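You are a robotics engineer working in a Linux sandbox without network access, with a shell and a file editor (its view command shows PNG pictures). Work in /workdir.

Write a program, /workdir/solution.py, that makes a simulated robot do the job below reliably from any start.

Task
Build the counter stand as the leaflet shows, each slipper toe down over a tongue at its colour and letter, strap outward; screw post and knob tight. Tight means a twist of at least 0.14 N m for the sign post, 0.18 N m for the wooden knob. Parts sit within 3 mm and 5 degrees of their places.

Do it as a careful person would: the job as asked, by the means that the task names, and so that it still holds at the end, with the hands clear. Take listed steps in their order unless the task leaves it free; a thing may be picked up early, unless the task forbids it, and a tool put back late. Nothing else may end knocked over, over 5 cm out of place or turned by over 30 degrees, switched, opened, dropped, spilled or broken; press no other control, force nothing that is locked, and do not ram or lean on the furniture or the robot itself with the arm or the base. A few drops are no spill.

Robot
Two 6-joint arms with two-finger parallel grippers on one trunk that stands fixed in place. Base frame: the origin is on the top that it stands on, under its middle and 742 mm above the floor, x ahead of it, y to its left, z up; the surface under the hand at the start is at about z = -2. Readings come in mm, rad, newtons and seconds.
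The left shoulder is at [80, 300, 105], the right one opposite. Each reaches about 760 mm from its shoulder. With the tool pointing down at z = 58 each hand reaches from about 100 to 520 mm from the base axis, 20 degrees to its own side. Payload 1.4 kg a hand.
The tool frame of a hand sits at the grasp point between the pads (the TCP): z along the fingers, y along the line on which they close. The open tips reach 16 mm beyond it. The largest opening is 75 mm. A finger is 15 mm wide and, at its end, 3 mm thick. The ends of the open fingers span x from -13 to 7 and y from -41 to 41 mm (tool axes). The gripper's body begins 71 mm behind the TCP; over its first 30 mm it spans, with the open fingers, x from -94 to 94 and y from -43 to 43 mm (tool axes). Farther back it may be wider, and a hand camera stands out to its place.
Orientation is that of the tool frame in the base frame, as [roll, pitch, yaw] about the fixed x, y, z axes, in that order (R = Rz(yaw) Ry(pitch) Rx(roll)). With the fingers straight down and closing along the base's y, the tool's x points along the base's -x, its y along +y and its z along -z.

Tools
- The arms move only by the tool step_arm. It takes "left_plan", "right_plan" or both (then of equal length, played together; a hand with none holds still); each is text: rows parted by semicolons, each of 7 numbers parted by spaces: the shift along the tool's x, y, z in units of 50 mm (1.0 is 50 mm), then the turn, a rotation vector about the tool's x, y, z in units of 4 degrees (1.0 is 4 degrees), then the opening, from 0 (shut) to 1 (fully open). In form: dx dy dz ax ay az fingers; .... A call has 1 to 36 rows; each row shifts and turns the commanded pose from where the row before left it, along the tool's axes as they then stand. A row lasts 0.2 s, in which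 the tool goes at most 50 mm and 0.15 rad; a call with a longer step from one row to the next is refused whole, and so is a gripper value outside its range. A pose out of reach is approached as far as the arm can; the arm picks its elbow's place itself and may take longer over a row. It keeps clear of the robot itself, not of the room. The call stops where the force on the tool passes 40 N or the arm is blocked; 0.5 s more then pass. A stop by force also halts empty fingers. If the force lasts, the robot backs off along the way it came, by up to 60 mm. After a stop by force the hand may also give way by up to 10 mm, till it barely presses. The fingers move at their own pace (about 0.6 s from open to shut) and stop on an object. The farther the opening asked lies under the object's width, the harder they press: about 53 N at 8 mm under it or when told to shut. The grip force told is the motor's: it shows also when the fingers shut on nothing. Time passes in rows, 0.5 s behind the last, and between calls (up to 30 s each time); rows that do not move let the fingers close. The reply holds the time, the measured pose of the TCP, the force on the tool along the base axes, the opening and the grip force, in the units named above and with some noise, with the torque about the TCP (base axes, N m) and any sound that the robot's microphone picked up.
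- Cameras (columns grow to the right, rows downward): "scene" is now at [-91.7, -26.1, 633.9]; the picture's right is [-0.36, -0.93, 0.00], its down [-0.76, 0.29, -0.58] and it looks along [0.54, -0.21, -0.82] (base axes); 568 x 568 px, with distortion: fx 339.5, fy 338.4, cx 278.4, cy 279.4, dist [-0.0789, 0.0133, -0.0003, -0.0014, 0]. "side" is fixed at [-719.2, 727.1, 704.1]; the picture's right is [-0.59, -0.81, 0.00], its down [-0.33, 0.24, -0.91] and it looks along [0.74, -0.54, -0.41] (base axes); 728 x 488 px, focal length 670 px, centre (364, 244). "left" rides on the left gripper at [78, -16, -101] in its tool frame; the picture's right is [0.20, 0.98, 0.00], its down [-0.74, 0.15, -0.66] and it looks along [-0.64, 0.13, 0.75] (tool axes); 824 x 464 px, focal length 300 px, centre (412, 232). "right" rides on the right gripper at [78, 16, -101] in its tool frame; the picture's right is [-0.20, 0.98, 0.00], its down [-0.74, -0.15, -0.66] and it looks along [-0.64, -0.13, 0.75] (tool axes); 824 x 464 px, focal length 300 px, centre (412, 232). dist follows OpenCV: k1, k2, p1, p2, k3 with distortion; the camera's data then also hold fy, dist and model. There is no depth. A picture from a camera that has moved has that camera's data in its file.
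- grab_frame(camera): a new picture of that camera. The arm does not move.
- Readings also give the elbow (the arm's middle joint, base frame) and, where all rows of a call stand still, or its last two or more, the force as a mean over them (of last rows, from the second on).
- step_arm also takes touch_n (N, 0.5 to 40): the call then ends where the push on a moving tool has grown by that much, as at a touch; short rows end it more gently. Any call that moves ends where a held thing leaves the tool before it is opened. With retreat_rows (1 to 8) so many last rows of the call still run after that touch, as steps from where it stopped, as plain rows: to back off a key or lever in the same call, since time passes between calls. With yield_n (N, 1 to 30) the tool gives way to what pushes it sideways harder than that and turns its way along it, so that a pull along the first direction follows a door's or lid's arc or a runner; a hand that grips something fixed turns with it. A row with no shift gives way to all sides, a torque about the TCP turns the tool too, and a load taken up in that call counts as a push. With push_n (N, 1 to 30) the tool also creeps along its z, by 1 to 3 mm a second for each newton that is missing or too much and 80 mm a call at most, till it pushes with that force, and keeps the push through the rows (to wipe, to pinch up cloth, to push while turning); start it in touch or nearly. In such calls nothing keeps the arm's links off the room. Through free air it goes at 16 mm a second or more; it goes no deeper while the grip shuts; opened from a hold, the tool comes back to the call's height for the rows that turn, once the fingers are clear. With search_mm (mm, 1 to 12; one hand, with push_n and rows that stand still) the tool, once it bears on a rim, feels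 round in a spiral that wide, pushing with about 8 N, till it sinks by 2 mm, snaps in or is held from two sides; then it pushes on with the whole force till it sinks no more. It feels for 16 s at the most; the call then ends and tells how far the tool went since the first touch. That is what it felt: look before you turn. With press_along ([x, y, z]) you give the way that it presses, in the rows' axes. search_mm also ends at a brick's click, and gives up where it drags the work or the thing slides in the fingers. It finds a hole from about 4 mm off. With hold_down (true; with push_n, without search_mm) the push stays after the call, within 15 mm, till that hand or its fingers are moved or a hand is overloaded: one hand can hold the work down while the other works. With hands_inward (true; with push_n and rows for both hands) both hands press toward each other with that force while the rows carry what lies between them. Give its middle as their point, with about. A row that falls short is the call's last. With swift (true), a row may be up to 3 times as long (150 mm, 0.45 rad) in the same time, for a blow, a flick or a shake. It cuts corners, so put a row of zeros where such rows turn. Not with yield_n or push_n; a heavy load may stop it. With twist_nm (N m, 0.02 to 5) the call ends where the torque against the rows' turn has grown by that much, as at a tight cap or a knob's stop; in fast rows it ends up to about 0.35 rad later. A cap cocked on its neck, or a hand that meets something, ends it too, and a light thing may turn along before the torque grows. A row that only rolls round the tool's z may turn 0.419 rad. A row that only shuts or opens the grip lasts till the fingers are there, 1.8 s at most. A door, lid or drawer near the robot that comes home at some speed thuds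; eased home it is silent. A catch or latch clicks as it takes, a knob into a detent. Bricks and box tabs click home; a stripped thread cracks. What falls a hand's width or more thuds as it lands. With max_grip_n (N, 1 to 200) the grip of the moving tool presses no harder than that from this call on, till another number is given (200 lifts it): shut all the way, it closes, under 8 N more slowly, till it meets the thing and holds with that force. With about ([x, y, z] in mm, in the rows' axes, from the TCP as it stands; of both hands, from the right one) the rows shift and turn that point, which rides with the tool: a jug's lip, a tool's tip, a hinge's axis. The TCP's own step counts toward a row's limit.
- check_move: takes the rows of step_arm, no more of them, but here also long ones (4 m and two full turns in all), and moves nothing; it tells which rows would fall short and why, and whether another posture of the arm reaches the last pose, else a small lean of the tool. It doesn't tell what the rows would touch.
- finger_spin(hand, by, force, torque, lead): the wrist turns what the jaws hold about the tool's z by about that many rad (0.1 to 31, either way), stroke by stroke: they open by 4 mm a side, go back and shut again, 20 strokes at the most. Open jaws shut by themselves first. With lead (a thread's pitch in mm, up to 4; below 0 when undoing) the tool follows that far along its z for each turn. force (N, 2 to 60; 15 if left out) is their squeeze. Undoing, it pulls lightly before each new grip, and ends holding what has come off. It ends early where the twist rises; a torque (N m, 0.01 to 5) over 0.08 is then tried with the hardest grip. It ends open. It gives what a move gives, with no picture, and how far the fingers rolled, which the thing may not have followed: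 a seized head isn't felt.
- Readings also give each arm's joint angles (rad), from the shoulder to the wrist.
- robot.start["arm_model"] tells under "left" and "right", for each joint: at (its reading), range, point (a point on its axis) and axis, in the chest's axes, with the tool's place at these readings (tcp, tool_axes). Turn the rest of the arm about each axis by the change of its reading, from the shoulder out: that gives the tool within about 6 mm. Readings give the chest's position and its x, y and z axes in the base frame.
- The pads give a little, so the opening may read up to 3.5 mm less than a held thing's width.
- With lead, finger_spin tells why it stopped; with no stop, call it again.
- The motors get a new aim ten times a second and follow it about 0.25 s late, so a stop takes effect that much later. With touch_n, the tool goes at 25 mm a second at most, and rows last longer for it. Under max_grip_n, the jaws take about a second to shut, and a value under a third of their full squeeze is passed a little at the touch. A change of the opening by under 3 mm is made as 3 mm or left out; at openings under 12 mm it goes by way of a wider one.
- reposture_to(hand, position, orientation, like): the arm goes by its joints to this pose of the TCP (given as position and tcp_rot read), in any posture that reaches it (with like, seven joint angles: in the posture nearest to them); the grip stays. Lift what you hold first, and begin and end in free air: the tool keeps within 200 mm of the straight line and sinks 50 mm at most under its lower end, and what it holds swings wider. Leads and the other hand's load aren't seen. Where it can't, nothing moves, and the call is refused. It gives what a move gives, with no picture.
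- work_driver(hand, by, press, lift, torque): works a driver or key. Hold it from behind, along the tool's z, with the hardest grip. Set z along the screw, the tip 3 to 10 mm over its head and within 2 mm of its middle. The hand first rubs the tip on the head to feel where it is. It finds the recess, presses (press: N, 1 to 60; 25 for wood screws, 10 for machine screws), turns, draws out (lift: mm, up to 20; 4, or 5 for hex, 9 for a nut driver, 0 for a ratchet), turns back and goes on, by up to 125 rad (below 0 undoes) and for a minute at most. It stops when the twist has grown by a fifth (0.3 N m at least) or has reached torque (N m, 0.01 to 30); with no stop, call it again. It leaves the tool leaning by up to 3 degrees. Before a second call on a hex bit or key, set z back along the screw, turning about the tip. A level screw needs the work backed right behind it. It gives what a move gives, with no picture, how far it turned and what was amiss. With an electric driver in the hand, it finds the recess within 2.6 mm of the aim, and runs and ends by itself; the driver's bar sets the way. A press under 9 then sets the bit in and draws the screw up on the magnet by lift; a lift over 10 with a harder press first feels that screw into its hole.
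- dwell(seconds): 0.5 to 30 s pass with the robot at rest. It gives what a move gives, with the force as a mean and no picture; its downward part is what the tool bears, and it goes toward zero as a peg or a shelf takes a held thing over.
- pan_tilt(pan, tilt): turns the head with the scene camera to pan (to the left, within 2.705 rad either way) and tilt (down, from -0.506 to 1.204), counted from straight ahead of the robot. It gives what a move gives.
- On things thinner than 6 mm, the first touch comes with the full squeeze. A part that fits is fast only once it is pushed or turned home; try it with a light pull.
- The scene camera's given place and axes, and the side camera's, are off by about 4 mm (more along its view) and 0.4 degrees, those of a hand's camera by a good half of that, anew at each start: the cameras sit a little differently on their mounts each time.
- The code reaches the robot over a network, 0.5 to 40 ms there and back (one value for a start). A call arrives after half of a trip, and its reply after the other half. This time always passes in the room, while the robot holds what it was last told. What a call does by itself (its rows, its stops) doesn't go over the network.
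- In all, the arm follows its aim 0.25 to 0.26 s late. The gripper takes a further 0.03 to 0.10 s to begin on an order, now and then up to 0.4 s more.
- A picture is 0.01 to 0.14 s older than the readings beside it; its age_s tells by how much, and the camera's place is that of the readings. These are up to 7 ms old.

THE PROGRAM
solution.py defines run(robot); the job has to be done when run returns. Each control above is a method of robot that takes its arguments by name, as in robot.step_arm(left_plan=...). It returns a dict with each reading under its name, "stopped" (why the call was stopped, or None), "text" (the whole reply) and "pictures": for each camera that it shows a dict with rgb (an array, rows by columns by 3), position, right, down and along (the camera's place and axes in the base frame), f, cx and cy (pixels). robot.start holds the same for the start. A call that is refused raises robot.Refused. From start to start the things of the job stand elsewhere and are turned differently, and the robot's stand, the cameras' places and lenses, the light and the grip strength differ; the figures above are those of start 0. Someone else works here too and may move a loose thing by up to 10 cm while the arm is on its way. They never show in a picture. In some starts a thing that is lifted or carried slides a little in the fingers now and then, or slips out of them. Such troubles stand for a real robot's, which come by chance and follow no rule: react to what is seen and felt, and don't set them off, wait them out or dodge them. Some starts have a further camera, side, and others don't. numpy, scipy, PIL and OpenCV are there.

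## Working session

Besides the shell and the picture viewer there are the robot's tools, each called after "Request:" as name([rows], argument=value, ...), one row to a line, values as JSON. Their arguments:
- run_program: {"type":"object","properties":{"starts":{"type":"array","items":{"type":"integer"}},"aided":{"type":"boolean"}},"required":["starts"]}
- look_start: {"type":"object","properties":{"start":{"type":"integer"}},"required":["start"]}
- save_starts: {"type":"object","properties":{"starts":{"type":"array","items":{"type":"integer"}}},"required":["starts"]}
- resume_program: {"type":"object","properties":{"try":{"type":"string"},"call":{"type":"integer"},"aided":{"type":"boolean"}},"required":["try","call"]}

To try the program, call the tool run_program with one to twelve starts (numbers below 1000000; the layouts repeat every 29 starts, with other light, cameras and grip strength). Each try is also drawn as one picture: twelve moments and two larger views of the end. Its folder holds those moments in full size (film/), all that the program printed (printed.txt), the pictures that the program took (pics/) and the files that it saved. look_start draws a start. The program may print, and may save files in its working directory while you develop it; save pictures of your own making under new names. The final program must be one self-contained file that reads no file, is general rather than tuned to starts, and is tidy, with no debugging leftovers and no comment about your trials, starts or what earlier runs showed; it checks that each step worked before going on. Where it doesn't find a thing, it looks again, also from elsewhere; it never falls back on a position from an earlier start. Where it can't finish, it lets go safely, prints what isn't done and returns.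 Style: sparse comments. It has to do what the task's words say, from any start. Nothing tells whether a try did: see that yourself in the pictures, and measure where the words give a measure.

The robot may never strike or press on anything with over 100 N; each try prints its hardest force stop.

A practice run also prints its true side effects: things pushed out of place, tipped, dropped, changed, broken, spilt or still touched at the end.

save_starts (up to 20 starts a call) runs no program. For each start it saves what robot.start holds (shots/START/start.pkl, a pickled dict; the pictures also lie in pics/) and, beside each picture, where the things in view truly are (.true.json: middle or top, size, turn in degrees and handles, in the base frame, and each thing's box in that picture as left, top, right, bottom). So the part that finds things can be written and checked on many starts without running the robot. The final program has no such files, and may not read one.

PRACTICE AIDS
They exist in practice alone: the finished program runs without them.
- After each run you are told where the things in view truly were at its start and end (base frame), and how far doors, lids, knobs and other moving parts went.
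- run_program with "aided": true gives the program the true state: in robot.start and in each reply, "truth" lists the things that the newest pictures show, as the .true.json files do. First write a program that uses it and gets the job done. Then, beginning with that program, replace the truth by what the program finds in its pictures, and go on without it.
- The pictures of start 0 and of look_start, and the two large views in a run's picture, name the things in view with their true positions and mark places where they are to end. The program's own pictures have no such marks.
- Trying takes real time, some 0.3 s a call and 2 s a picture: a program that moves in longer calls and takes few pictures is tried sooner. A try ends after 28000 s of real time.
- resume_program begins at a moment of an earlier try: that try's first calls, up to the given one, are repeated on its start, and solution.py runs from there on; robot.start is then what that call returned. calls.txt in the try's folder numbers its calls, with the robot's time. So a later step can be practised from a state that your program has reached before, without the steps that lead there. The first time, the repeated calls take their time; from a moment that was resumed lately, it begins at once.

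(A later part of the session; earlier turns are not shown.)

```bash
cd /workdir/dev; cat arm.py
```

```text
# The arms: self-calibration on the base's labels, motion with the joints' friction allowed for, and looking.

class Trouble(Exception):
    pass


def note(*what):  # DEV
    pass  # DEV


def gravity_torque(chain, q):
    Rs, ps = chain.frames(q)
    roots = [chain.foot] + ps[:5]
    masses = [(1, 1.47, [0, 0, -132]), (2, 0.98, [-125, 0, -6]), (3, 0.47, [-20, 0, 55]), (4, 0.4, [35, 0, 0]),
              (5, 0.7, [-86, 0, 41])]
    torque = np.zeros(np.shape(q))
    for k, mass, where in masses:
        p = ps[k] + Rs[k] @ np.array(where, float)
        for j in range(1, k + 1):
            d, a = p - roots[j], Rs[j][..., AXIS[j]]
            torque[..., j] += mass * 9.81e-3 * (d[..., 0] * a[..., 1] - d[..., 1] * a[..., 0])
    return torque


class Calibration:
    """Kalman filter over each arm's joint offsets, passing joint errors, camera mount and sag, the base's pose, and
    the errors in the poses of the part in the hand and of one part at rest."""

    PASSING = np.array([0.8, 1.0, 1.0, 1.2, 1.5, 1.5]) * 1e-3
    ARM = np.r_[0.015, 0.015, 0.02, 0.04, 0.04, 0.04, PASSING, 1.6, 1.6, 3, [0.003] * 3, 1e-6, 4e-4, 8e-4, 1.5e-3, 1e-6, 1e-6]
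    BASE, HELD, RESTING = slice(48, 52), slice(52, 58), slice(58, 64)

    def __init__(self):
        self.x = np.zeros(64)
        self.P = np.diag(np.r_[self.ARM, self.ARM, np.zeros(16)] ** 2)

    def base(self, x=None):
        x = self.x if x is None else x
        return pose(rz(x[51]), x[48:51])

    def reset(self, slot, cover, value=0):
        self.P[slot], self.P[:, slot] = 0, 0
        self.x[slot], self.P[slot, slot] = value, cover

    def set_base(self, T, spread):
        self.reset(self.BASE, np.diag(np.square(spread)), [*T[:3, 3], heading(T[:3, 0])])

    def moved(self, arm, amount):
        i, keep = arm.slot + 6 + np.arange(6), np.exp(-amount / 0.5 - 0.1)
        self.x[i] *= keep
        self.P[i] *= keep
        self.P[:, i] *= keep
        self.P[i, i] += (1 - keep ** 2) * self.PASSING ** 2

    def slopes(self, predict, x):
        guess = inv(predict(x))
        return np.array([untwist(guess @ predict(x + d)) for d in np.eye(64) * 1e-5]).T / 1e-5

    def doubt(self, predict):
        J = self.slopes(predict, self.x)
        return J @ self.P @ J.T

    def update(self, predict, seen, fit, floor=0.0, gate=np.inf):
        noise = np.linalg.inv(fit.info + np.diag([1e-3] * 3 + [3.0] * 3))
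        x, further, noise = self.x, noise @ fit.pull, noise + floor
        for _ in range(2):
            J = self.slopes(predict, x)
            miss = untwist(inv(predict(x)) @ seen) + further + J @ (x - self.x)
            S = np.linalg.inv(J @ self.P @ J.T + noise)
            K = self.P @ J.T @ S
            x = self.x + K @ miss
        self.surprise = miss @ S @ miss
        if self.surprise > gate:
            return False
        A = np.eye(64) - K @ J
        self.x, self.P = x, A @ self.P @ A.T + K @ noise @ K.T
        return True


class Drive:
    """Learns how far each joint stays off its aim: friction, which grows with the load, and a bias."""

    def __init__(self):
        self.x = np.array([[3.6, 4, 0.5, 7, 7.5, 6.8], [0, 1.05, 1.65, 2, 4, 0], [0] * 6, [0] * 6]).T * 1e-3
        spread = np.array([[1, 1.5, 1, 2, 1.5, 1.5], [0, 0.2, 0.3, 1, 2, 0], [0, 0.5, 0.9, 2, 2, 0], [1, 1.5, 1.5, 2, 1, 1]])
        self.P = np.array([np.diag(np.square(s * 1e-3)) for s in spread.T])

    def lag(self, load):
        return self.x[:, 0] + self.x[:, 1] * np.abs(load)

    def bias(self, load):
        return self.x[:, 2] * load + self.x[:, 3]

    def learn(self, way, load, off):
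        for j in np.flatnonzero(way):
            h, P = np.array([-way[j], -way[j] * abs(load[j]), load[j], 1]), self.P[j]
            P[3, 3] += 0.0004 ** 2
            gain = P @ h / (h @ P @ h + 0.003 ** 2)
            self.x[j] += gain * np.clip(off[j] - h @ self.x[j], -0.01, 0.01)
            P -= np.outer(gain, h @ P)


class Arm:
    SAG = np.array([0, 0.6, 0.5, 5.7, 3.0, 0]) * 1e-3
    PLAY = np.array([2.5, 0.6, 0.4, 0.4, 0.8, 0.6]) * 1e-3

    def __init__(self, rig, name):
        self.rig, self.name, self.chain, self.motors = rig, name, Chain(name), Chain(name)
        self.slot, self.drive = 0 if name == "left" else 24, Drive()
        self.slack, self.held, self.cast, self.opening = np.zeros(6), None, None, 75.0
        self.read(rig.robot.start)
        self.aim, self.last = self.reading.copy(), self.reading.copy()
        self.blank = View(rig.robot.start["pictures"][name])
        self.told_mount = inv(self.motors.fk(self.reading)) @ self.blank.told
        self.set_limits()

    def read(self, reply):
        T = pose(Rot.from_euler("xyz", reply[self.name + "_tcp_rot"]).as_matrix(), reply[self.name + "_position"])
        s = self.motors.side
        q = (np.delete(reply[self.name + "_joint angles"], 2) - [0, 0, 0, 0, np.pi / 2, 0]) * [s, 1, 1, 1, -s, s]
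        F, w = self.motors.fk(q), np.array([0.01, 0.01, 0.01, 1.5, 1.5, 1.5])
        J, miss = self.motors.jac(q) * w[:, None], np.r_[T[:3, 3] - F[:3, 3], rotvec(T[:3, :3] @ F[:3, :3].T)] * w
        self.reading = q + np.linalg.solve(J.T @ J + np.eye(6), J.T @ miss)
        self.load = gravity_torque(self.motors, self.reading)
        self.gap, self.squeeze = reply[self.name + "_finger_gap"], reply[self.name + "_finger_force"]
        self.force, self.torque = (np.array(reply[self.name + k]) for k in ("_contact_force", "_torque"))

    def set_limits(self):
        offset = self.rig.cal.x[self.slot:self.slot + 6]
        self.chain.lo = self.motors.lo + np.maximum(offset, -0.02) + [0.02, 0.02, 0.2, 0.02, 0.02, 0.02]
        self.chain.hi = self.motors.hi + np.minimum(offset, 0.02) - 0.02

    def error(self, q, x=None, load=None):
        x = (self.rig.cal.x if x is None else x)[self.slot:]
        load = gravity_torque(self.motors, q) if load is None else load
        return x[:6] + x[6:12] + (self.SAG + x[18:24]) * load + np.tanh(load / 0.05) * [0, 0, 0, 0, 0.0015, 0]

    def mount(self, x=None):
        return self.told_mount @ twist((self.rig.cal.x if x is None else x)[self.slot + 12:self.slot + 18])

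    @property
    def q(self):
        return self.reading + self.slack + self.error(self.reading, None, self.load)

    def tool(self, x=None):
        return self.chain.fk(self.reading + self.slack + self.error(self.reading, x, self.load))

    T = property(tool)

    def camera(self, x=None):
        return self.tool(x) @ self.mount(x)

    @property
    def other(self):
        return self.rig.arms[self.name == "left"]

    def body(self):
        hand = hand_balls(self.gap)
        return np.vstack([hand, self.held.balls(self.held.grip)]) if self.held else hand

    def balls(self, q=None):
        P, r = arm_balls(self.chain, self.q if q is None else q, self.body())
        return P.reshape(-1, 3), np.resize(r, P.size // 3)

    def space(self, hand=None, ignore=(), alone=False):
        solids = [s for name, group in self.rig.solids().items() if name not in ignore for s in group]
        return Space(self.chain, self.body() if hand is None else hand, solids, None if alone else self.other.balls(),
                     self.rig.floor)

    def rows(self, aims):
        Ts = self.motors.fk(np.vstack([self.aim, aims]))
        rows = [np.r_[untwist(inv(a) @ b) / [50, 50, 50, 4 * DEG, 4 * DEG, 4 * DEG], self.opening / 75]
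                for a, b in zip(Ts, Ts[1:])]
        return {self.name + "_plan": ";".join(" ".join("%.6f" % v for v in row) for row in rows)}

    def allowed(self, aims):
        aims = np.clip(aims, self.motors.lo, self.motors.hi)[::-1][::len(aims) // 36 + 1][::-1]
        return "short by" not in self.rig.robot.check_move(**self.rows(aims))["text"]

    def send(self, aims, rest=1, **options):
        """Play motor aims as rows; tells why the arm stopped, if it did."""
        aims = np.clip(np.reshape(aims, (-1, 6)), self.motors.lo, self.motors.hi)
        steps = [self.aim]
        for aim in aims:
            steps += self.split(steps[-1], aim)
        steps = steps[1:] + steps[-1:] * rest
        for i in range(0, len(steps), 36):
            part = np.array(steps[i:i + 36])
            reply = self.rig.call("step_arm", **self.rows(part), **options)
            stop = reply["stopped"] or ("out of reach" if "out of reach" in reply["text"] else None)
            self.aim = part[-1]
            if "commanded pose is now the measured" in reply["text"]:
                self.aim = self.reading.copy()
            elif stop:
                self.anchor()
            self.track(part[:0] if stop else part)
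            if stop:
                note(self.name, stop)
                if self.held and "left the tool" in stop:
                    self.lose()
                return stop
        return None

    def let_go(self):
        thing, self.held = self.held, None
        thing.T, thing.hand = thing.place, None
        thing.squash(np.eye(4), 1)
        return thing

    def lose(self):
        thing = self.let_go()
        thing.lost = True
        raise Trouble("the %s slipped out of the fingers" % thing.name)

    def split(self, a, b):
        far, turn = apart(*self.motors.fk(np.array([a, b])))
        return [b] if far < 49 and turn < 0.147 else self.split(a, (a + b) / 2) + self.split((a + b) / 2, b)

    def anchor(self):
        """Command the pose where the arm stands, since rows count from the commanded pose."""
        self.aim = np.clip(self.reading, self.motors.lo, self.motors.hi)
        T = self.motors.fk(self.aim)
        try:
            self.rig.call("reposture_to", hand=self.name, position=T[:3, 3].tolist(),
                          orientation=Rot.from_matrix(T[:3, :3]).as_euler("xyz").tolist(),
                          like=list(self.rig.reply[self.name + "_joint angles"]))
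        except self.rig.robot.Refused as refusal:
            note("anchor refused", refusal)

    def track(self, aims):
        amount, lag = 0, 1.4 * self.drive.lag(self.load)
        self.way = np.zeros(6)
        for aim in [*aims, None]:
            now = self.reading
            if aim is not None:
                aim = aim + self.drive.bias(self.load)
                now = np.clip(self.last, aim - lag, aim + lag)
                self.way = np.sign(aim - now) * (np.abs(aim - now) > 0.9 * lag)
            self.slack = np.clip(self.slack - (now - self.last), -self.PLAY, self.PLAY)
            amount += np.linalg.norm(now - self.last)
            self.last = now
        self.rig.cal.moved(self, amount)

    def learn(self):
        self.drive.learn(self.way, self.load, self.reading - self.aim)

    def aims_for(self, qs):
        """Motor aims that lead each joint by its friction, so that the links pass through qs."""
        qs = np.array(qs)
        before, loads = np.vstack([self.q, qs[:-1]]), gravity_torque(self.motors, qs)
        lags, biases = self.drive.lag(loads), self.drive.bias(loads)
        lead, slack, aims = np.clip((self.aim + biases[0] - self.reading) / lags[0], -1, 1), self.slack, []
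        for q, step, lag in zip(qs - self.error(qs, None, loads) - biases, qs - before, lags):
            share = np.clip(np.abs(step) / 0.0015, 0, 1)
            lead = lead + share * (np.sign(step) - lead)
            slack = slack + share * (-np.sign(step) * self.PLAY - slack)
            aims.append(q - slack + lead * lag)
        return np.array(aims)

    def follow(self, way):
        qs, pace = [], 34 if self.held else 44
        for a, b in zip(way, way[1:]):
            Ts = self.chain.fk(np.linspace(a, b, 7))
            length = 6 * max(max(d, t * 320) for d, t in map(apart, Ts, Ts[1:]))
            qs += [a + (b - a) * s for s in eased(max(length, travel(a, b) / 2), pace)]
        aims = self.aims_for(qs)
        if not self.allowed(aims):
            return False
        if self.send(aims):
            raise Trouble("the %s arm was stopped on its way" % self.name)
        self.learn()
        return True

    def goto(self, q):
        space = self.space()
        for margin, rounds in ((24, 100), (14, 200), (7, 400)):
            way = space.path(self.q, q, margin, rounds)
            if way and self.follow(way):
                return
        raise Trouble("no clear way for the %s arm" % self.name)

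    def through(self, Ts, rest=1, **options):
        qs, room = self.chain.ik(np.array(Ts))
        if room.min() < -0.03:
            raise Trouble("out of the %s arm's reach" % self.name)
        return self.send(self.aims_for(qs), rest, **options)

    def line(self, T, pace=15.0, **options):
        return self.trace([T], pace, **options)

    def trace(self, Ts, pace, **options):
        Ts = [self.T, *Ts]
        marks = np.cumsum([0] + [max(far, turn * 200, 1e-3) for far, turn in map(apart, Ts, Ts[1:])])
        where = np.interp(eased(marks[-1], pace) * marks[-1], marks, np.arange(len(Ts))) - 1e-9
        return self.through([blend(Ts[int(s)], Ts[int(s) + 1], s % 1) for s in where], **options)

    def settle(self, T, within=0.5, point=(0, 0, 0), tries=4, back=4 * UP):
        """Come to T from the same side each time, allowing for the miss of the time before."""
        goal, start = self.chain.ik(np.array([T, shifted(T, back)]))[0]
        way, load = np.where(goal > start, 1, -1), gravity_torque(self.motors, goal)
        lag = self.drive.lag(load)
        lead = way * (lag + self.PLAY) - self.error(goal) - self.drive.bias(load)
        for k in range(tries):
            wound = start + lead - way * (2.8 * lag + 2 * self.PLAY)
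            first = start + lead - way * 0.5 * lag
            self.send([wound, wound, *(first + (goal + lead - first) * s for s in (0, 0.4, 0.7, 0.9, 1))])
            self.learn()
            miss = at(self.T, point) - at(T, point)
            note("   settle", way, (goal - self.q) * 1000, (self.aim - self.reading) * 1000, miss)
            if np.linalg.norm(miss) < within:
                return True
            lead = lead + (goal - self.q) * (1 if k == 0 else 0.6)
        return False

    def jaws(self, gap, rest=2, **options):
        self.opening = float(np.clip(gap, 0, 75))
        return self.send([], rest, **options)

    def look(self):
        pic = self.rig.robot.grab_frame(camera=self.name)["pictures"][self.name]
        view = View(pic, self.cast)
        for hull in hand_hulls(self.chain.side, self.gap):
            view.hide(at(inv(self.mount()), hull))
        view.T, view.arm = self.camera(), self
        view.balls = arm_balls(self.other.chain, self.other.q, hand_balls(self.other.gap))
        self.rig.record(view, pic, self)  # DEV
        return view

    def fit_mount(self):
        view = self.look()
        view.hidden[:], view.T = False, np.eye(4)
        fit = Fit(finger_outline(self.chain.side, self.gap), view, inv(self.mount()), variance([3, 3, 3, 0.3, 0.3, 0.3]), 16)
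        note(self.name, "mount", fit.share, fit.x)
        return fit.share > 0.6 and self.rig.cal.update(lambda x: inv(self.mount(x)), fit.T, fit)

    def viewpoints(self, points, near, far, low=40, high=90, toward=None, count=6000):
        """Postures from which all the points show in the hand's picture."""
        rng, middle = self.rig.rng, np.mean(points, 0)
        turn = rng.uniform(-np.pi, np.pi, count) if toward is None else toward[0] + toward[1] * rng.uniform(-1, 1, count)
        R = spin(2, turn) @ spin(1, (90 + rng.uniform(low, high, count)) * DEG) @ spin(2, rng.uniform(-np.pi, np.pi, count))
        C = np.tile(np.eye(4), (count, 1, 1))
        C[:, :3, 3] = middle - R[:, :, 2] * rng.uniform(near, far, (count, 1))
        C[:, :3, :3] = R @ spin(1, rng.uniform(-0.5, 0.5, count)) @ spin(0, rng.uniform(-0.5, -0.1, count))
        q, room = self.chain.ik(C @ inv(self.mount()))
        q, C = q[room > 0.05], C[room > 0.05]
        ok = self.frames(points, C)
        return q[ok], C[ok]

    def frames(self, points, C=None):
        C = self.camera() if C is None else C
        self.blank.hidden[:] = False
        for hull in hand_hulls(self.chain.side, self.gap):
            self.blank.hide(at(inv(self.mount()), hull), 8)
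        P = (points - C[..., None, :3, 3]) @ C[..., :3, :3]
        return (self.blank.shows(self.blank.pixels(P), 12) & (P[..., 2] > 50)).all(-1)

    def take_best(self, q, cost, margin=25, avoid=None):
        space, room = self.space(), self.space()
        room.other = avoid or room.other
        order = np.argsort(cost)[:2000]
        for i in range(0, len(order), 40):
            some = q[order[i:i + 40]]
            for goal in some[room.clearance(some) > margin][:1]:
                way = space.path(self.q, goal, min(margin, 22), 80)
                if way and self.follow(way):
                    return True
        return False

    def park(self):
        if travel(self.q, self.parked()) > 30:
            self.goto(self.parked())

    def parked(self):
        return np.array([-self.chain.side * 1.2, -0.5, 1.5, 1.2, 0, 0])


def eased(length, pace):
    """Shares of a way, in steps of at most pace, with a gentle start and end."""
    for n in range(1, 400):
        k = np.arange(n)
        speed = np.minimum(np.minimum((k + 1) / 2, ((n - k) / 4) ** 1.4), 1)
        if speed.sum() * pace >= length:
            break
    return np.cumsum(speed) / speed.sum()


class Rig:
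    def __init__(self, robot):
        self.robot, self.cal, self.rng = robot, Calibration(), np.random.default_rng(1)
        self.arms = [Arm(self, "left"), Arm(self, "right")]
        self.things, self.reply, self.free_slots, self.resting = {}, robot.start, list(range(6)), None
        self.fixed = {"mast": [drum(pose(), 62, -20, 130), drum(pose(p=[-45, 0, 0]), 65, 130, 800)]}

    @property
    def floor(self):
        return self.cal.x[50] - BASE_H

    def record(self, *a):  # DEV
        pass  # DEV

    def call(self, name, **arguments):
        self.reply = getattr(self.robot, name)(**arguments)
        for arm in self.arms:
            arm.read(self.reply)
        return self.reply

    def solids(self):
        out = dict(self.fixed, base=[drum(self.cal.base(), BASE_R, -BASE_H, 0)])
        out.update({name: t.solids(t.T) for name, t in self.things.items() if t.T is not None and not t.hand})
        return out

    def visible(self, eye, P, balls, names, colour=None):
        """Which points are neither behind something else nor in front of something of the same colour."""
        D = P - eye
        ok = np.ones(len(P), bool)
        groups = [(t.name, t.colour, t.solids(t.place)) for t in self.things.values() if t.T is not None]
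        for owner, shade, solids in groups + [("base", None, [drum(self.cal.base(), BASE_R, -BASE_H, 0)])]:
            alike = colour is not None and (shade == colour or {shade, colour} == {"wood", "orange"})
            for solid in solids * (owner not in names):
                ok &= ray_entry(solid, eye, D, 1.0 if shade else -1.0) > (9 if alike else 1)
        C, r = balls[0] - eye, balls[1] + 1
        t = np.clip(D @ C.T / (D * D).sum(1)[:, None], 0, 1)
        return ok & ((C * C).sum(1) - 2 * t * (D @ C.T) + t * t * (D * D).sum(1)[:, None] > r * r).all(1)

    def screened(self, outline, T, view, name, colour):
        def seen(eye):
            groups = outline(eye)
            ok = self.visible(view.T[:3, 3], at(T, np.vstack([g[1] for g in groups])), view.balls, [name], colour)
            parts = np.split(ok, np.cumsum([len(g[1]) for g in groups]))
            return [(g[0], *(a[k] for a in g[1:])) for g, k in zip(groups, parts) if k.any()]
        return seen

    def fit(self, thing, view, guess, prior, reach=6):
        return Fit(self.screened(thing.outline, guess, view, thing.name, thing.colour), view, guess, prior, reach)

    def loosen(self, thing, spread, pivot=None):
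        """Take the thing's pose as uncertain by spread (mm, degrees): about the TCP if it is held, else about pivot."""
        A = inv(thing.grip) if thing.hand else np.eye(4) if pivot is None else pivot
        J = np.array([untwist(A @ twist(d) @ inv(A)) for d in np.eye(6) * 1e-5]).T / 1e-5
        self.cal.reset(self.cal.HELD if thing.hand else self.cal.RESTING, J @ variance(spread) @ J.T)
        if not thing.hand:
            self.resting = thing

    def update(self, view, place, fit, floor=0.0, gate=60):
        cal, arm, before = self.cal, view.arm, inv(self.cal.base())
        ok = cal.update(lambda x: inv(arm.camera(x)) @ place(x), inv(view.T) @ fit.T, fit, floor, gate)
        for thing in filter(None, (a.held for a in self.arms)):
            thing.grip = thing.grip @ twist(cal.x[cal.HELD])
        for thing in self.things.values():
            if thing.mounted:
                thing.T = cal.base() @ before @ thing.T
        if self.resting:
            self.resting.T = self.resting.T @ twist(cal.x[cal.RESTING])
        cal.x[cal.HELD] = cal.x[cal.RESTING] = 0
        return ok

    def sight(self, thing, view, share=0.5):
        """Correct the poses of a loosened thing and of the arms by a picture from a hand that has not moved since."""
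        cal, arm = self.cal, view.arm

        def place(x):
            if thing.hand:
                return thing.hand.tool(x) @ thing.grip @ twist(x[cal.HELD])
            return (cal.base(x) @ inv(cal.base()) @ thing.T if thing.mounted else thing.T) @ twist(x[cal.RESTING])

        view.T = arm.camera()
        prior = cal.doubt(lambda x: inv(arm.camera(x)) @ place(x)) + thing.vagueness
        trials = [view.project(at(thing.place @ twist(d), thing.cloud[:, :3])) for d in (0 * prior[0], *np.linalg.cholesky(prior).T)]
        reach = 2 + 2 * np.sqrt(np.square(trials[1:] - trials[0]).sum((0, 2)))[view.shows(trials[0])].max(initial=2)
        fit = self.fit(thing, view, thing.place, 2 * prior, min(reach, 16))
        fit.ok = fit.met > 12 and fit.share > share and self.update(view, place, fit, thing.vagueness)
        note("  sight", thing.name, arm.name, fit.ok, fit.shown, fit.share, round(reach), fit.x * [1, 1, 1, 57, 57, 57, 1], cal.surprise)
        return fit

    def sight_base(self, view, rough=False):
        guess, view.T = self.cal.base(), view.arm.camera()
        if rough:
            guess = seek_base(view, guess, 70, [0])[1]
            guess = Fit(base_outline([]), view, guess, variance([15, 15, 15, 4, 4, 4]), 12).T
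        prior = variance([5, 5, 5, 1, 1, 1] if rough else [2, 2, 2, 0.3, 0.3, 0.3])
        fit = Fit(self.screened(base_outline(self.free_slots), guess, view, "base", None), view, guess, prior, 4)
        ok = fit.met > 25 and fit.share > 0.5 and self.update(view, self.cal.base, fit, variance([0.08] * 3 + [0.03] * 3))
        note("  base", view.arm.name, ok, round(fit.met), fit.share, fit.x * [1, 1, 1, 57, 57, 57, 1], getattr(self.cal, "surprise", 0))
        return ok

    def observe(self, arms, *things):
        """Look through the hands' cameras; tells for each thing whether it showed about where it was expected."""
        views = [arm.look() for arm in arms]
        for view in views:
            self.sight_base(view)
        return [any([self.sight(thing, view).ok for view in views]) for thing in things]

    def calibrate(self, arm, count=6):
        points, used = at(self.cal.base(), ring(70, 0, 6)[0]), []
        for _ in range(count + 4):
            q, C = arm.viewpoints(points, 190, 420, 25, 90, count=20000)
            away = C[:, :3, 3] - self.cal.base()[:3, 3]
            cost = np.linalg.norm(away, axis=1) + 0.5 * np.hypot(away[:, 0], away[:, 1]) + 0.1 * travel(q, arm.q)
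            if used:
                cost -= 130 * np.min([np.linalg.norm((q - u) * [1, 1.5, 1.5, 1, 1, 0.7], axis=1) for u in used], 0)
            if arm.take_best(q, cost, 45 if len(used) < 2 else 30) and self.sight_base(arm.look(), True):
                used.append(arm.q)
            if len(used) == count:
                break
        arm.set_limits()
        if len(used) < 3:
            raise Trouble("the %s hand's camera does not find the base" % arm.name)
```

```bash
cd /workdir/dev; cat carry.py job.py
```

```text
# Taking a part, passing it from hand to hand where the grip does not suit its place, and watching it.

STEADY = (0.6, 0.2, 0.6, 0.4, 1.5, 0.4)


class Goal:
    """A pose on the stand, reached straight down from rise above it, with room for a clockwise twist there."""

    def __init__(self, base, T, rise, cost, twist):
        self.base, self.local, self.rise, self.cost, self.twist = base, inv(base()) @ T, rise, cost, twist

    @property
    def T(self):
        return self.base() @ self.local


def offset(thing, T):
    return at(inv(T), thing.place[:3, 3])


def opening(width):
    return min(width + (12 if width < 10 else 16), 75)


def backed(W, way, far):
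    """Tool poses drawn back along the fingers (way 0), straight up (1), or between the two."""
    d = way * UP - (1 - way) * W[..., :3, 2]
    out = W.copy()
    out[..., :3, 3] += far * d / (np.linalg.norm(d, axis=-1, keepdims=True) + 1e-9)
    return out


def price(arm, thing, W, widths, rise, lenient=0):
    """Cost of each tool pose for taking or leaving the thing there, and the best way to back off."""
    best, ways = np.full(len(W), np.inf), np.zeros(len(W))
    for way in (0, 0.5, 1):
        q, room = arm.chain.ik(np.stack([W, backed(W, 1, rise / 2), backed(W, 1, rise), backed(W, way, 36)], 1))
        room, clear = room.min(1) + 0.012 * lenient, np.zeros(len(W))
        todo = (room > 0.01) & np.isinf(best) & (way == 0 or thing.name != "post")
        for width in np.unique(widths[todo]):
            i = np.flatnonzero(todo & (widths == width))
            space = arm.space(hand_balls(min(width + 10, 75), 7), [thing.name], True)
            gaps = space.gaps(q[i].reshape(-1, 6), 25).reshape(len(i), 4, 2, -1)
            gaps[:, :, 1, -2 * len(FINGER_BALLS):] = 8 + 8 * (gaps[:, :, 1, -2 * len(FINGER_BALLS):] - 8)
            clear[i] = gaps.min((1, 2, 3)) + lenient
        ok = todo & (clear > 8)
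        best[ok], ways[ok] = 0.12 / (room[ok] + 0.03) + 5 / (clear[ok] - 5.5) + 0.3 * way, way
    return best, ways


class Carrier:
    HANDOVER = 3.0

    def __init__(self, rig):
        self.rig = rig

    def goal(self, T, rise, cost=0.0, twist=0.0):
        return Goal(self.rig.cal.base, T, rise, cost, twist)

    def place_costs(self, arm, thing, G, widths, goals, lenient=0):
        W = np.concatenate([goal.T @ G for goal in goals])
        rise, widths = np.repeat([goal.rise for goal in goals], len(G))[:, None], np.tile(widths, len(goals))
        cost, ways = price(arm, thing, W, widths, rise, lenient)
        for share, forfeit in ((0.5, np.inf), (1, 3), (1.5, 1), (2, 0.5)) if goals[0].twist else ():
            ok = np.isfinite(cost)
            W = np.concatenate([goal.T @ pose(rz(-goal.twist * share)) @ G for goal in goals])
            cost[ok] += np.where(np.isinf(price(arm, thing, W[ok], widths[ok], 0, lenient)[0]), forfeit, 0)
        return cost.reshape(len(goals), -1) + [[goal.cost] for goal in goals], ways.reshape(len(goals), -1)

    def sharing(self, thing, G, width):
        """Cost of each of the thing's grasps for a second hand, while one holds it by G."""
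        if not hasattr(thing, "hands"):
            hands = [np.vstack([hand_balls(opening(w)), PALM_BALLS - [0, 0, 40, 0]]) for w in thing.widths]
            thing.hands = np.array([at(g, h[:, :3]) for g, h in zip(thing.grasps, hands)]), hands[0][:, 3]
        first = hand_balls(opening(width))
        facing = thing.grasps[:, :3, 2] @ G[:3, 2]
        cost, i = np.full(len(facing), np.inf), np.flatnonzero(facing < 0.5)
        clear = ball_gaps(thing.hands[0][i], thing.hands[1], at(G, first[:, :3]), first[:, 3]).min((1, 2), initial=40)
        cost[i] = np.where(clear > 9, 8 / np.maximum(clear - 5, 1) + np.maximum(facing[i], 0) * 3, np.inf)
        return cost + self.HANDOVER

    def values(self, thing, goals, depth):
        """For each arm and grasp, the cost of getting the thing to a goal with at most depth handovers."""
        some, like = thing.kinds
        values = [self.place_costs(arm, thing, thing.grasps[some], thing.widths[some], goals)[0].min(0)[like] + thing.costs
                  for arm in self.rig.arms]
        if depth and not hasattr(type(thing), "pairs"):
            type(thing).pairs = np.array([self.sharing(thing, G, w) for G, w in zip(thing.grasps, thing.widths)])
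        for _ in range(depth):
            values = [np.minimum(values[k], (thing.pairs + values[1 - k]).min(1) + thing.costs) for k in (0, 1)]
        return values

    def bring(self, thing, goals):
        """Get the thing into a hand that can set it at one of the goals; gives that goal and the way to back off."""
        for _ in range(7):
            if not thing.hand:
                self.take(thing, goals)
                continue
            cost, ways = self.place_costs(thing.hand, thing, inv(thing.grip)[None], np.array([thing.width]), goals)
            k = int(cost.argmin())
            note("bring", thing.name, thing.hand.name, cost.min())
            if cost.min() < 6 or not self.hand_over(thing, goals, cost.min()):
                if np.isinf(cost.min()):
                    break
                return goals[k], ways[k, 0]
        raise Trouble("no way to bring the %s to its place" % thing.name)

    def take(self, thing, goals):
        rig = self.rig
        picks = [price(arm, thing, thing.T @ thing.grasps, thing.widths, thing.lift) for arm in rig.arms]
        for depth in (0, 2):
            total = np.array([cost for cost, _ in picks]) + self.values(thing, goals, depth)
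            if total.min() < 7:
                break
        k, g = np.unravel_index(total.argmin(), total.shape)
        if np.isinf(total[k, g]):
            raise Trouble("neither hand can take the %s" % thing.name)
        arm, G, width, way = rig.arms[k], thing.grasps[g], thing.widths[g], picks[k][1][g]
        note("TAKE", thing.name, arm.name, "grasp", g, G[:3, 3], G[:3, 2], width, "cost", picks[k][0][g], total[k, g], way)
        arm.opening = opening(width)
        arm.gap = max(arm.gap, arm.opening)
        self.approach(arm, thing.T @ G, way)
        planned = thing.T
        rig.loosen(thing, thing.spread)
        if not rig.observe([arm], thing)[0]:
            return rig.find(thing)
        W = thing.T @ G
        if apart(W, planned @ G)[0] > 12 or np.isinf(price(arm, thing, W[None], np.array([width]), thing.lift)[0][0]):
            return
        if self.close_on(arm, W, way, width, thing):
            self.attach(thing, arm, width, thing.T)
            arm.line(shifted(arm.T, thing.lift * thing.rising()), 9)

    def approach(self, arm, W, way):
        poses = np.array([backed(W, way, far) for far in (60, 48, 36)])
        q, room = arm.chain.ik(poses)
        if ball_gaps(*arm.balls(np.vstack([q, arm.chain.ik(W)[0]])), *arm.other.balls()).min() < 50 and not arm.other.held:
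            arm.other.park()
        self.travel(arm, q[np.argmax(np.where(room > 0, arm.space().clearance(q, 14), -99))])

    def travel(self, arm, q):
        if not arm.other.held and not arm.space().path(arm.q, q, 20, 25):
            arm.other.park()
        arm.goto(q)

    def close_on(self, arm, W, way, width, thing):
        start = arm.T
        stop = arm.trace([backed(W, way, 30), backed(W, way, 1.5)], 10)
        miss = at(inv(W), arm.T[:3, 3])
        if not stop and (abs(miss[1]) > 1 or np.linalg.norm(miss) > 2):
            stop = arm.line(W, 2)
        if not stop:
            arm.jaws(0, 2 if thing.squeeze > 20 else 9, max_grip_n=thing.squeeze)
        note("closed", arm.gap, width, arm.squeeze, miss, untwist(inv(W) @ arm.T) * [1, 1, 1, 57, 57, 57])
        if not stop and max(width - thing.give, 0.3 * width) < arm.gap < width + 5:
            return True
        arm.jaws(opening(width))
        arm.line(start)
        return False

    def attach(self, thing, arm, width, T):
        thing.hand, thing.width, thing.grip, arm.held = arm, width, inv(arm.T) @ T, thing
        thing.squash(inv(thing.grip), min(arm.gap / width, 1))

    def check_held(self, thing, spread=(2, 1, 2, 1.5, 3, 1.5), beside=None):
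        rig = self.rig
        views = [thing.hand.look(), thing.hand.other.look()]
        for view in views:
            rig.sight_base(view)
            if beside:
                rig.sight(beside, view)
        for spread in (spread, (6, 1, 6, 3, 10, 3)):
            rig.loosen(thing, spread)
            fits = [rig.sight(thing, view) for view in views]
            if any(fit.ok for fit in fits) and all(fit.ok or fit.shown < 30 for fit in fits):
                return
        if not any(fit.ok for fit in fits):
            raise Trouble("the %s is not in the hand as expected" % thing.name)

    def inspect(self, thing):
        return False

    def release(self, thing, way, gap=None):
        arm = thing.hand
        arm.let_go()
        arm.jaws(gap or min(thing.width + 10, 75))
        self.withdraw(arm, way)

    def withdraw(self, arm, way):
        poses = np.array([backed(arm.T, way, far) for far in (36, 48, 60, 25, 12)])
        q, room = arm.chain.ik(poses)
        arm.line(poses[np.argmax(np.where(room > -0.01, arm.space().clearance(q, 12), room - 99))], 12)

    def meetings(self, thing, G):
        """Postures in which the hand that has the thing offers it so that the other can take it by G, best first."""
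        giver, taker, rng, n = thing.hand, thing.hand.other, self.rig.rng, 12000
        T = np.tile(np.eye(4), (n, 1, 1))
        T[:, :3, :3] = Rot.random(n, rng).as_matrix()
        T[:, :3, 3] = rng.uniform([170, -130, 110], [480, 130, 380], (n, 3)) - T[:, :3, :3] @ thing.middle
        back = pose(p=[0, 0, -55])
        (qa, ra), (qb, rb) = (arm.chain.ik(np.stack([T @ g, T @ g @ back], 1)) for arm, g in ((giver, inv(thing.grip)), (taker, G)))
        room = np.minimum(ra.min(1), rb.min(1))
        cost = 0.25 / np.maximum(room, 0.01) + travel(qa[:, 0], giver.q) / 900 + T[:, 2, 3] / 300
        found = []
        spaces = [giver.space(alone=True), taker.space(hand_balls(75), alone=True)]
        for i in [i for i in np.argsort(cost)[:120] if room[i] > 0.08]:
            if min(space.clearance(q[i], 31).min() for space, q in zip(spaces, (qa, qb))) > 30:
                both = [arm_balls(arm.chain, q[i, 0], PALM_BALLS[:2]) for arm, q in ((giver, qa), (taker, qb))]
                if ball_gaps(*both[0], *both[1]).min() > 25:
                    found.append((cost[i], qa[i, 0]))
                    break
        return found

    def hand_over(self, thing, goals, limit):
        rig, giver, taker = self.rig, thing.hand, thing.hand.other
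        total = self.sharing(thing, inv(thing.grip), thing.width) + self.values(thing, goals, 1)[rig.arms.index(taker)]
        best = (limit + 1, None, None)
        for g in np.argsort(total)[:40]:
            if total[g] + 1.5 < best[0]:
                best = min([best] + [(total[g] + cost, g, q) for cost, q in self.meetings(thing, thing.grasps[g])], key=lambda b: b[0])
        _, g, q = best
        if g is None:
            return False
        G, width = thing.grasps[g], thing.widths[g]
        note("PASS", thing.name, "to", taker.name, g, G[:3, 3], G[:3, 2], width, total[g], best[0])
        if ball_gaps(*giver.balls(q), *taker.balls()).min() < 40:
            taker.park()
        self.travel(giver, q)
        taker.opening = opening(width + 4)
        taker.gap = max(taker.gap, taker.opening)
        taker.goto(taker.chain.ik(backed(thing.place @ G, 0, 55))[0])
        self.check_held(thing)
        T = thing.place
        if np.isinf(self.sharing(thing, inv(thing.grip), thing.width - 8)[g]) or taker.chain.ik(T @ G)[1] < 0:
            return True
        if self.close_on(taker, T @ G, 0, width, thing):
            giver.held = None
            giver.jaws(opening(thing.width))
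            self.attach(thing, taker, width, T)
            giver.line(backed(giver.T, 0, 55), 14)
            self.check_held(thing)
        return True

    def watch(self, arm, points, names, postures, facing=None):
        """Bring the idle hand's camera to where it sees the points from another side than the working hand's does."""
        rig, watcher, middle = self.rig, arm.other, np.mean(points, 0)
        own, avoid = unit(middle - arm.camera()[:3, 3]), arm.balls(np.array(postures))
        q, C = (a[:900] for a in watcher.viewpoints(points, 140, 480, 0, 70, count=20000))
        room = watcher.space()
        room.other = avoid
        q, C = np.vstack([watcher.q, q]), np.vstack([[watcher.camera()], C])
        free = np.concatenate([room.clearance(some, 27) > 26 for some in np.array_split(q, len(q) // 60 + 1)])
        stay, free[0] = free[0] and watcher.frames(points), True
        q, eyes = q[free], C[free, :3, 3]
        far = np.linalg.norm(middle - eyes, axis=1)
        rays = (middle - eyes) / far[:, None]
        cost = far / 150 + 2.5 * (rays @ own) ** 2 + travel(q, watcher.q) / 1500
        if facing is not None:
            cost += 3 * np.maximum(0.4 - np.abs(rays @ facing), 0)
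        cost[0] += -0.8 if stay else 99
        body = arm_balls(arm.chain, arm.q, hand_balls(arm.gap))
        order = np.argsort(cost)[:150]
        q, cost = q[order], cost[order] + [5 * (1 - rig.visible(eye, points, body, names).mean()) for eye in eyes[order]]
        note("watch", len(free), free.sum(), cost.min())
        if not (stay and order[cost.argmin()] == 0) and not watcher.take_best(q[order != 0], cost[order != 0], 24):
            watcher.park()
# The leaflet's steps.

class Job(Carrier):
    def stand(self, k=0, r=0.0, z=0.0, turn=0.0):
        return self.rig.cal.base() @ pose(rz((60 * k + turn) * DEG), polar(60 * k * DEG) * r + z * UP)

    def hover(self, thing, goals, lo, hi, target=None):
        """Hold the thing over one of the goals with both cameras on it; lo and hi bound the part of it that matters."""
        for _ in range(3):
            goal, way = self.bring(thing, goals)
            arm = thing.hand
            low = goal.T @ inv(thing.grip)
            q = arm.chain.ik(np.array([shifted(low, goal.rise * UP), low, backed(low, way, 50)]))[0]
            self.travel(arm, q[0])
            self.watch(arm, at(thing.place, corners(lo, hi)), [thing.name, target and target.name], q)
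            self.check_held(thing, beside=target)
            if self.place_costs(arm, thing, inv(thing.grip)[None], np.array([thing.width]), [goal], 2)[0][0, 0] < 20:
                return goal, way
        raise Trouble("the %s keeps shifting in the fingers" % thing.name)

    def move(self, thing, poses, pace):
        thing.hand.trace([T @ inv(thing.grip) for T in poses], pace)

    def mount(self, thing, T, spread, pivot=None):
        """Measure where a part has come to rest on the stand."""
        thing.T, thing.mounted = T, True
        self.rig.loosen(thing, spread, pivot)
        if not self.rig.observe(self.rig.arms, thing)[0] and not self.inspect(thing):
            thing.mounted, thing.lost = False, True
            raise Trouble("the %s did not stay in its place" % thing.name)
        note("MOUNTED", thing.name, untwist(inv(T) @ thing.T) * [1, 1, 1, 57, 57, 57])

    def set_tongue(self, tongue, k):
        goals = [self.goal(self.stand(k, SLOT_R, -17, turn), 38) for turn in (90, -90)]
        goal, way = self.hover(tongue, goals, [-18, 0, -18], [18, 0, 50])
        arm = tongue.hand
        for attempt in range(10):
            mouth = shifted(goal.T, 17 * UP)
            self.move(tongue, [shifted(mouth, 9 * UP)], 5)
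            arm.learn()
            self.check_held(tongue, STEADY)
            self.slot_in(tongue, shifted(goal.T, 17 * UP), attempt)
            note("slot", attempt, offset(tongue, mouth))
            if offset(tongue, mouth)[2] < -6:
                self.move(tongue, [shifted(mouth, -22 * UP)], 3)
                if offset(tongue, mouth)[2] < -13:
                    break
        else:
            raise Trouble("the %s does not go into its slot" % tongue.name)
        self.release(tongue, way)
        self.mount(tongue, shifted(goal.T, -5 * UP), [0.3, 0.3, 3, 2, 1, 0.7], pose(p=[0, 0, 11]))
        self.rig.free_slots.remove(k)

    def slot_in(self, tongue, mouth, attempt):
        """Drag one corner across the slot till it drops in, slide it to the slot's end and set the tongue upright."""
        arm, options = tongue.hand, []
        space = arm.space(hand_balls(arm.gap))
        for size in (1, 0.6, 0.25):
            for u, v in ((1, 1), (-1, -1), (1, -1), (-1, 1)):
                corner = pose(p=[18 * u, 0, 0])
                way = [mouth @ pose(p=[x * u, y * v, z]) @ corner @ pose(ry(tilt * u * size * DEG) @ rx(-lean * v * size * DEG)) @ inv(corner)
                       for x, y, z, tilt, lean in ((-6, -5, 4, 9, 6), (-6, -4, -5, 9, 6), (-6, 4, -6, 9, 6), (2, -1, -7, 9, 0),
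                                                   (3, 0, -7, 0, 0), (0, 0, -12, 0, 0))]
                q, room = arm.chain.ik(np.array(way) @ inv(tongue.grip))
                if room.min() > -0.01 and space.clearance(q, 10).min() > 4:
                    options.append(way)
            if options:
                break
        way = options[attempt % len(options)] if options else [shifted(mouth, z * UP) for z in (4, 0, -6, -12)]
        for part, pace in ((way[:2], 3), (way[2:3], 1.1), (way[3:], 2.2)):
            self.move(tongue, part, pace)

    def hang_slipper(self, slipper, k):
        rig = self.rig
        tongue = min((t for t in rig.things.values() if isinstance(t, Tongue)), key=lambda t: apart(t.T, self.stand(k, SLOT_R))[0])
        upright = pose(axes([1, 0, 0], -UP))
        goals = [self.goal(self.stand(k, 62, 82 + early) @ upright, 114 - early, cost)
                 for early, cost in ((0, 0), (15, 1.5), (30, 3), (45, 4.5))]
        rig.loosen(tongue, [0.2, 0.2, 0.3, 1.5, 0.5, 0.3], pose(p=[0, 0, 11]))
        goal, way = self.hover(slipper, goals, [-25, 20, 10], [25, 125, 25], tongue)
        arm = slipper.hand

        def over(height, gap, lean=0.0):
            tip = at(inv(self.stand(k)), at(tongue.T, [0, 0, 122])) - [SLOT_R, 0, 100]
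            toe = self.stand(k, SLOT_R, height) @ pose(ry(lean * DEG), tip * np.clip(height / 70, 0, 1))
            return toe @ upright @ pose(p=-at(slipper.strain, [0, 82, gap]))

        for _ in range(5):
            self.move(slipper, [over(110, 25)], 4)
            arm.learn()
            self.check_held(slipper, STEADY, tongue)
            self.move(slipper, [over(103, 25), over(91, 25), over(83, 19), over(58, 19.5)], 2.5)
            miss = offset(slipper, over(58, 19.5))
            note("threading", miss, arm.force)
            self.check_held(slipper, STEADY, tongue)
            miss = at(inv(over(58, 19.5)), at(slipper.place, [0, 57, 20])) - [0, 57, 20]
            note("threaded", miss)
            if miss[1] > -8 and abs(miss[2]) < 7:
                break
            arm.line(shifted(arm.T, (50 + miss[1]) * UP), 5)
        else:
            raise Trouble("the %s does not go over its tongue" % slipper.name)
        height = 114 - goal.rise
        self.move(slipper, [over((58 + height) / 2, 20, 1), over(height + 1, 20, 2)], 4)
        note("lowered", offset(slipper, over(0, 20)), arm.force)
        self.release(slipper, way)
        self.mount(slipper, over(0, 20, 2), [2, 2, 2, 4, 3, 4], pose(p=[0, 65, 15]))

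    def seat(self, thing, goal, top, target=None):
        """Set the hole in the thing's underside over the pin that ends top above the goal."""
        arm = thing.hand
        for _ in range(8):
            self.move(thing, [shifted(goal.T, (top + 7) * UP)], 4)
            arm.learn()
            self.check_held(thing, STEADY, target)
            tip = shifted(goal.T, top * UP)
            arm.settle(shifted(tip, 2.5 * UP) @ inv(thing.grip), 0.8, thing.grip[:3, 3], 3)
            lead = np.zeros(3)
            for _ in range(5):
                self.move(thing, [tip @ pose(p=lead - 6 * UP)], 1.3)
                miss = offset(thing, tip)
                note("seat", miss, lead, arm.force)
                if miss[2] < -2.5:
                    self.check_held(thing, STEADY, target)
                    note("seated?", offset(thing, shifted(goal.T, top * UP)))
                    if offset(thing, shifted(goal.T, top * UP))[2] < -2.5:
                        return
                    break
                lead = -unit(miss * [1, 1, 0] + 1e-6) * 2
        raise Trouble("the %s does not go onto its pin" % thing.name)

    def arc(self, arm, thing, A, G, gap):
        """The widest range of turns about the upright axis of A through which the arm can carry the grasp G."""
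        angles = np.arange(-360, 361, 6) * DEG
        turns = np.tile(np.eye(4), (len(angles), 1, 1))
        turns[:, :3, :3] = spin(2, angles)
        q, room = arm.chain.ik(A @ turns @ G)
        ok = room > 0.07
        if ok.any():
            ok[ok] = arm.space(hand_balls(gap, 9), [thing.name], True).clearance(q[ok], 14) > 12
        runs, count = ndimage.label(ok)
        span = angles[runs == 1 + np.argmax(np.bincount(runs)[1:])] if count else [0.0]
        return span[-1], span[0]

    def swing(self, arm, A, G, to, pace=0.135, **options):
        """Carry the grasp round the axis of A to that angle; tells why it stopped, and the angle reached."""
        def angle():
            return arm.turned + wrap(heading((inv(A) @ arm.T @ inv(G))[:3, 0]) - arm.turned)

        start = angle()
        stop = arm.through([A @ pose(rz(start + (to - start) * s)) @ G for s in eased(abs(to - start), pace)], **options)
        arm.turned = (start + to) / 2
        arm.turned = angle()
        return stop, arm.turned

    def make_room(self, arm, A, G, hi, lo):
        q = arm.chain.ik(np.array([A @ pose(rz(a)) @ G for a in np.linspace(hi, lo, 12)]))[0]
        if ball_gaps(*arm.balls(q), *arm.other.balls()).min() < 30:
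            arm.other.park()

    def start_thread(self, thing, top, target=None):
        """Set the thing on the threaded pin that ends at the height top and turn it till it holds."""
        goals = [self.goal(self.stand(z=top - 6, turn=a), 26, twist=70 * DEG) for a in range(0, 360, 15)]
        goal, way = self.hover(thing, goals, [-13, -13, -20 if target is None else -110], [13, 13, 60 if target is None else 28], target)
        arm = thing.hand
        for _ in range(4):
            self.seat(thing, goal, 6, target)
            G = inv(thing.grip)
            hi, lo = self.arc(arm, thing, goal.T, G, thing.width + 12)
            lo = -max((-lo) % (2 * np.pi) if (-lo) % (2 * np.pi) < hi - lo + 0.5 else 0, 60 * DEG)
            self.make_room(arm, goal.T, G, 0, lo)
            arm.turned = 0
            self.swing(arm, shifted(goal.T, -3 * UP), G, lo, 0.1)
            before = offset(thing, goal.T)[2]
            arm.line(shifted(arm.T, 8 * UP), 2)
            rose = offset(thing, goal.T)[2] - before
            note("thread", lo / DEG, before, rose, arm.force)
            if rose < 2.5:
                arm.anchor()
                self.release(thing, way, opening(thing.width))
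                thing.T, thing.mounted = self.stand(z=top - 7), True
                return
            self.swing(arm, goal.T, G, 0, 0.1)
        raise Trouble("the thread of the %s does not catch" % thing.name)

    def screw_tight(self, thing, home, height, torque):
        rig, width, A = self.rig, thing.widths[0], self.stand(z=home + 2)
        grasps = [G for G, _, _ in fan([0, 0, height], [0, 1, 0], -UP, thing.swings, width)]
        options = [(arm, G, *self.arc(arm, thing, A, G, width + 18)) for arm in rig.arms for G in grasps]
        arm, G, hi, lo = max(options, key=lambda o: o[2] - o[3])
        note("SCREW", arm.name, G[:3, 2], hi / DEG, lo / DEG)
        if hi - lo < 25 * DEG:
            raise Trouble("no room to turn the %s" % thing.name)
        self.make_room(arm, A, G, hi, lo)
        arm.opening, arm.turned = width + 18, (hi + lo) / 2
        self.approach(arm, A @ pose(rz(arm.turned)) @ G, 0)
        rig.loosen(thing, [0.2, 0.2, 2, 0.1, 0.1, 0.1])
        rig.observe([arm], thing)
        arm.line(A @ pose(rz(arm.turned)) @ G, 10)
        start, total, stops = at(inv(self.stand()), thing.T[:3, 3])[2], 0.0, 0
        while stops < 2:
            if total > 12 * 2 * np.pi:
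                raise Trouble("the %s does not get tight" % thing.name)
            A = self.stand(z=max(home, start - total * 1.25 / (2 * np.pi)))
            self.swing(arm, A, G, hi)
            arm.learn()
            arm.jaws(0, max_grip_n=200)
            stop, reached = self.swing(arm, A, G, lo, twist_nm=torque)
            total += max(hi - reached, 0.3)
            stops = stops + 1 if stop and (not stops or hi - reached < 30 * DEG) else 0
            note("stroke", total / 2 / np.pi, stop, (hi - reached) / DEG, arm.gap, arm.torque, arm.force)
            arm.jaws(width + 18)
        thing.T = self.stand(z=home)
        self.swing(arm, A, G, (hi + lo) / 2)
        self.withdraw(arm, 0)
        self.mount(thing, thing.T, [0.2, 0.2, 2, 0.1, 0.1, 0.1])

    def set_sign(self, sign, post):
        goals = [self.goal(self.stand(z=192, turn=a), 76, 0 if a % 180 == 0 else 1.5) for a in range(0, 360, 30)]
        self.rig.loosen(post, [0.1] * 3 + [0.03] * 3)
        goal, way = self.hover(sign, goals, [-40, -10, -110], [40, 10, 50], post)
        self.seat(sign, goal, 59, post)
        for _ in range(4):
            self.move(sign, [shifted(goal.T, -2 * UP)], 4)
            note("sign down", offset(sign, goal.T), sign.hand.force)
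            if offset(sign, goal.T)[2] < 3:
                break
        self.release(sign, way)
        self.mount(sign, shifted(goal.T, -2 * UP), [0.5, 0.5, 3, 0.5, 0.5, 4])

    def align_sign(self, sign):
        rig = self.rig
        for _ in range(8):
            off = wrap(2 * heading((inv(self.stand()) @ sign.T)[:3, 0])) / 2
            note("sign off", off / DEG)
            if abs(off) < 1.5 * DEG:
                return
            for share in (1, 0.5, 0.25):
                stages = [sign.T @ pose(rz(-off * share * s)) for s in (0, 0.5, 1)]
                prices = [[price(arm, sign, T @ sign.grasps, sign.widths, 0) for T in stages] for arm in rig.arms]
                total = np.array([sum(cost for cost, _ in p) for p in prices]) + sign.costs + np.where(sign.widths > 30, np.inf, 0)
                if np.isfinite(total.min()):
                    break
            else:
                break
            k, g = np.unravel_index(total.argmin(), total.shape)
            arm, G = rig.arms[k], sign.grasps[g]
            arm.opening = opening(20)
            self.approach(arm, sign.T @ G, prices[k][0][1][g])
            rig.observe([arm], sign)
            A = sign.T
            if self.close_on(arm, A @ G, prices[k][0][1][g], 20, sign):
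                arm.turned = 0
                sign.T = A @ pose(rz(self.swing(arm, A, G, -off * share, 0.06)[1]))
                arm.jaws(opening(20))
                self.withdraw(arm, prices[k][2][1][g])
            self.mount(sign, sign.T, [0.5, 0.5, 1, 0.5, 0.5, 4])
        raise Trouble("the sign is not square to its place")
```

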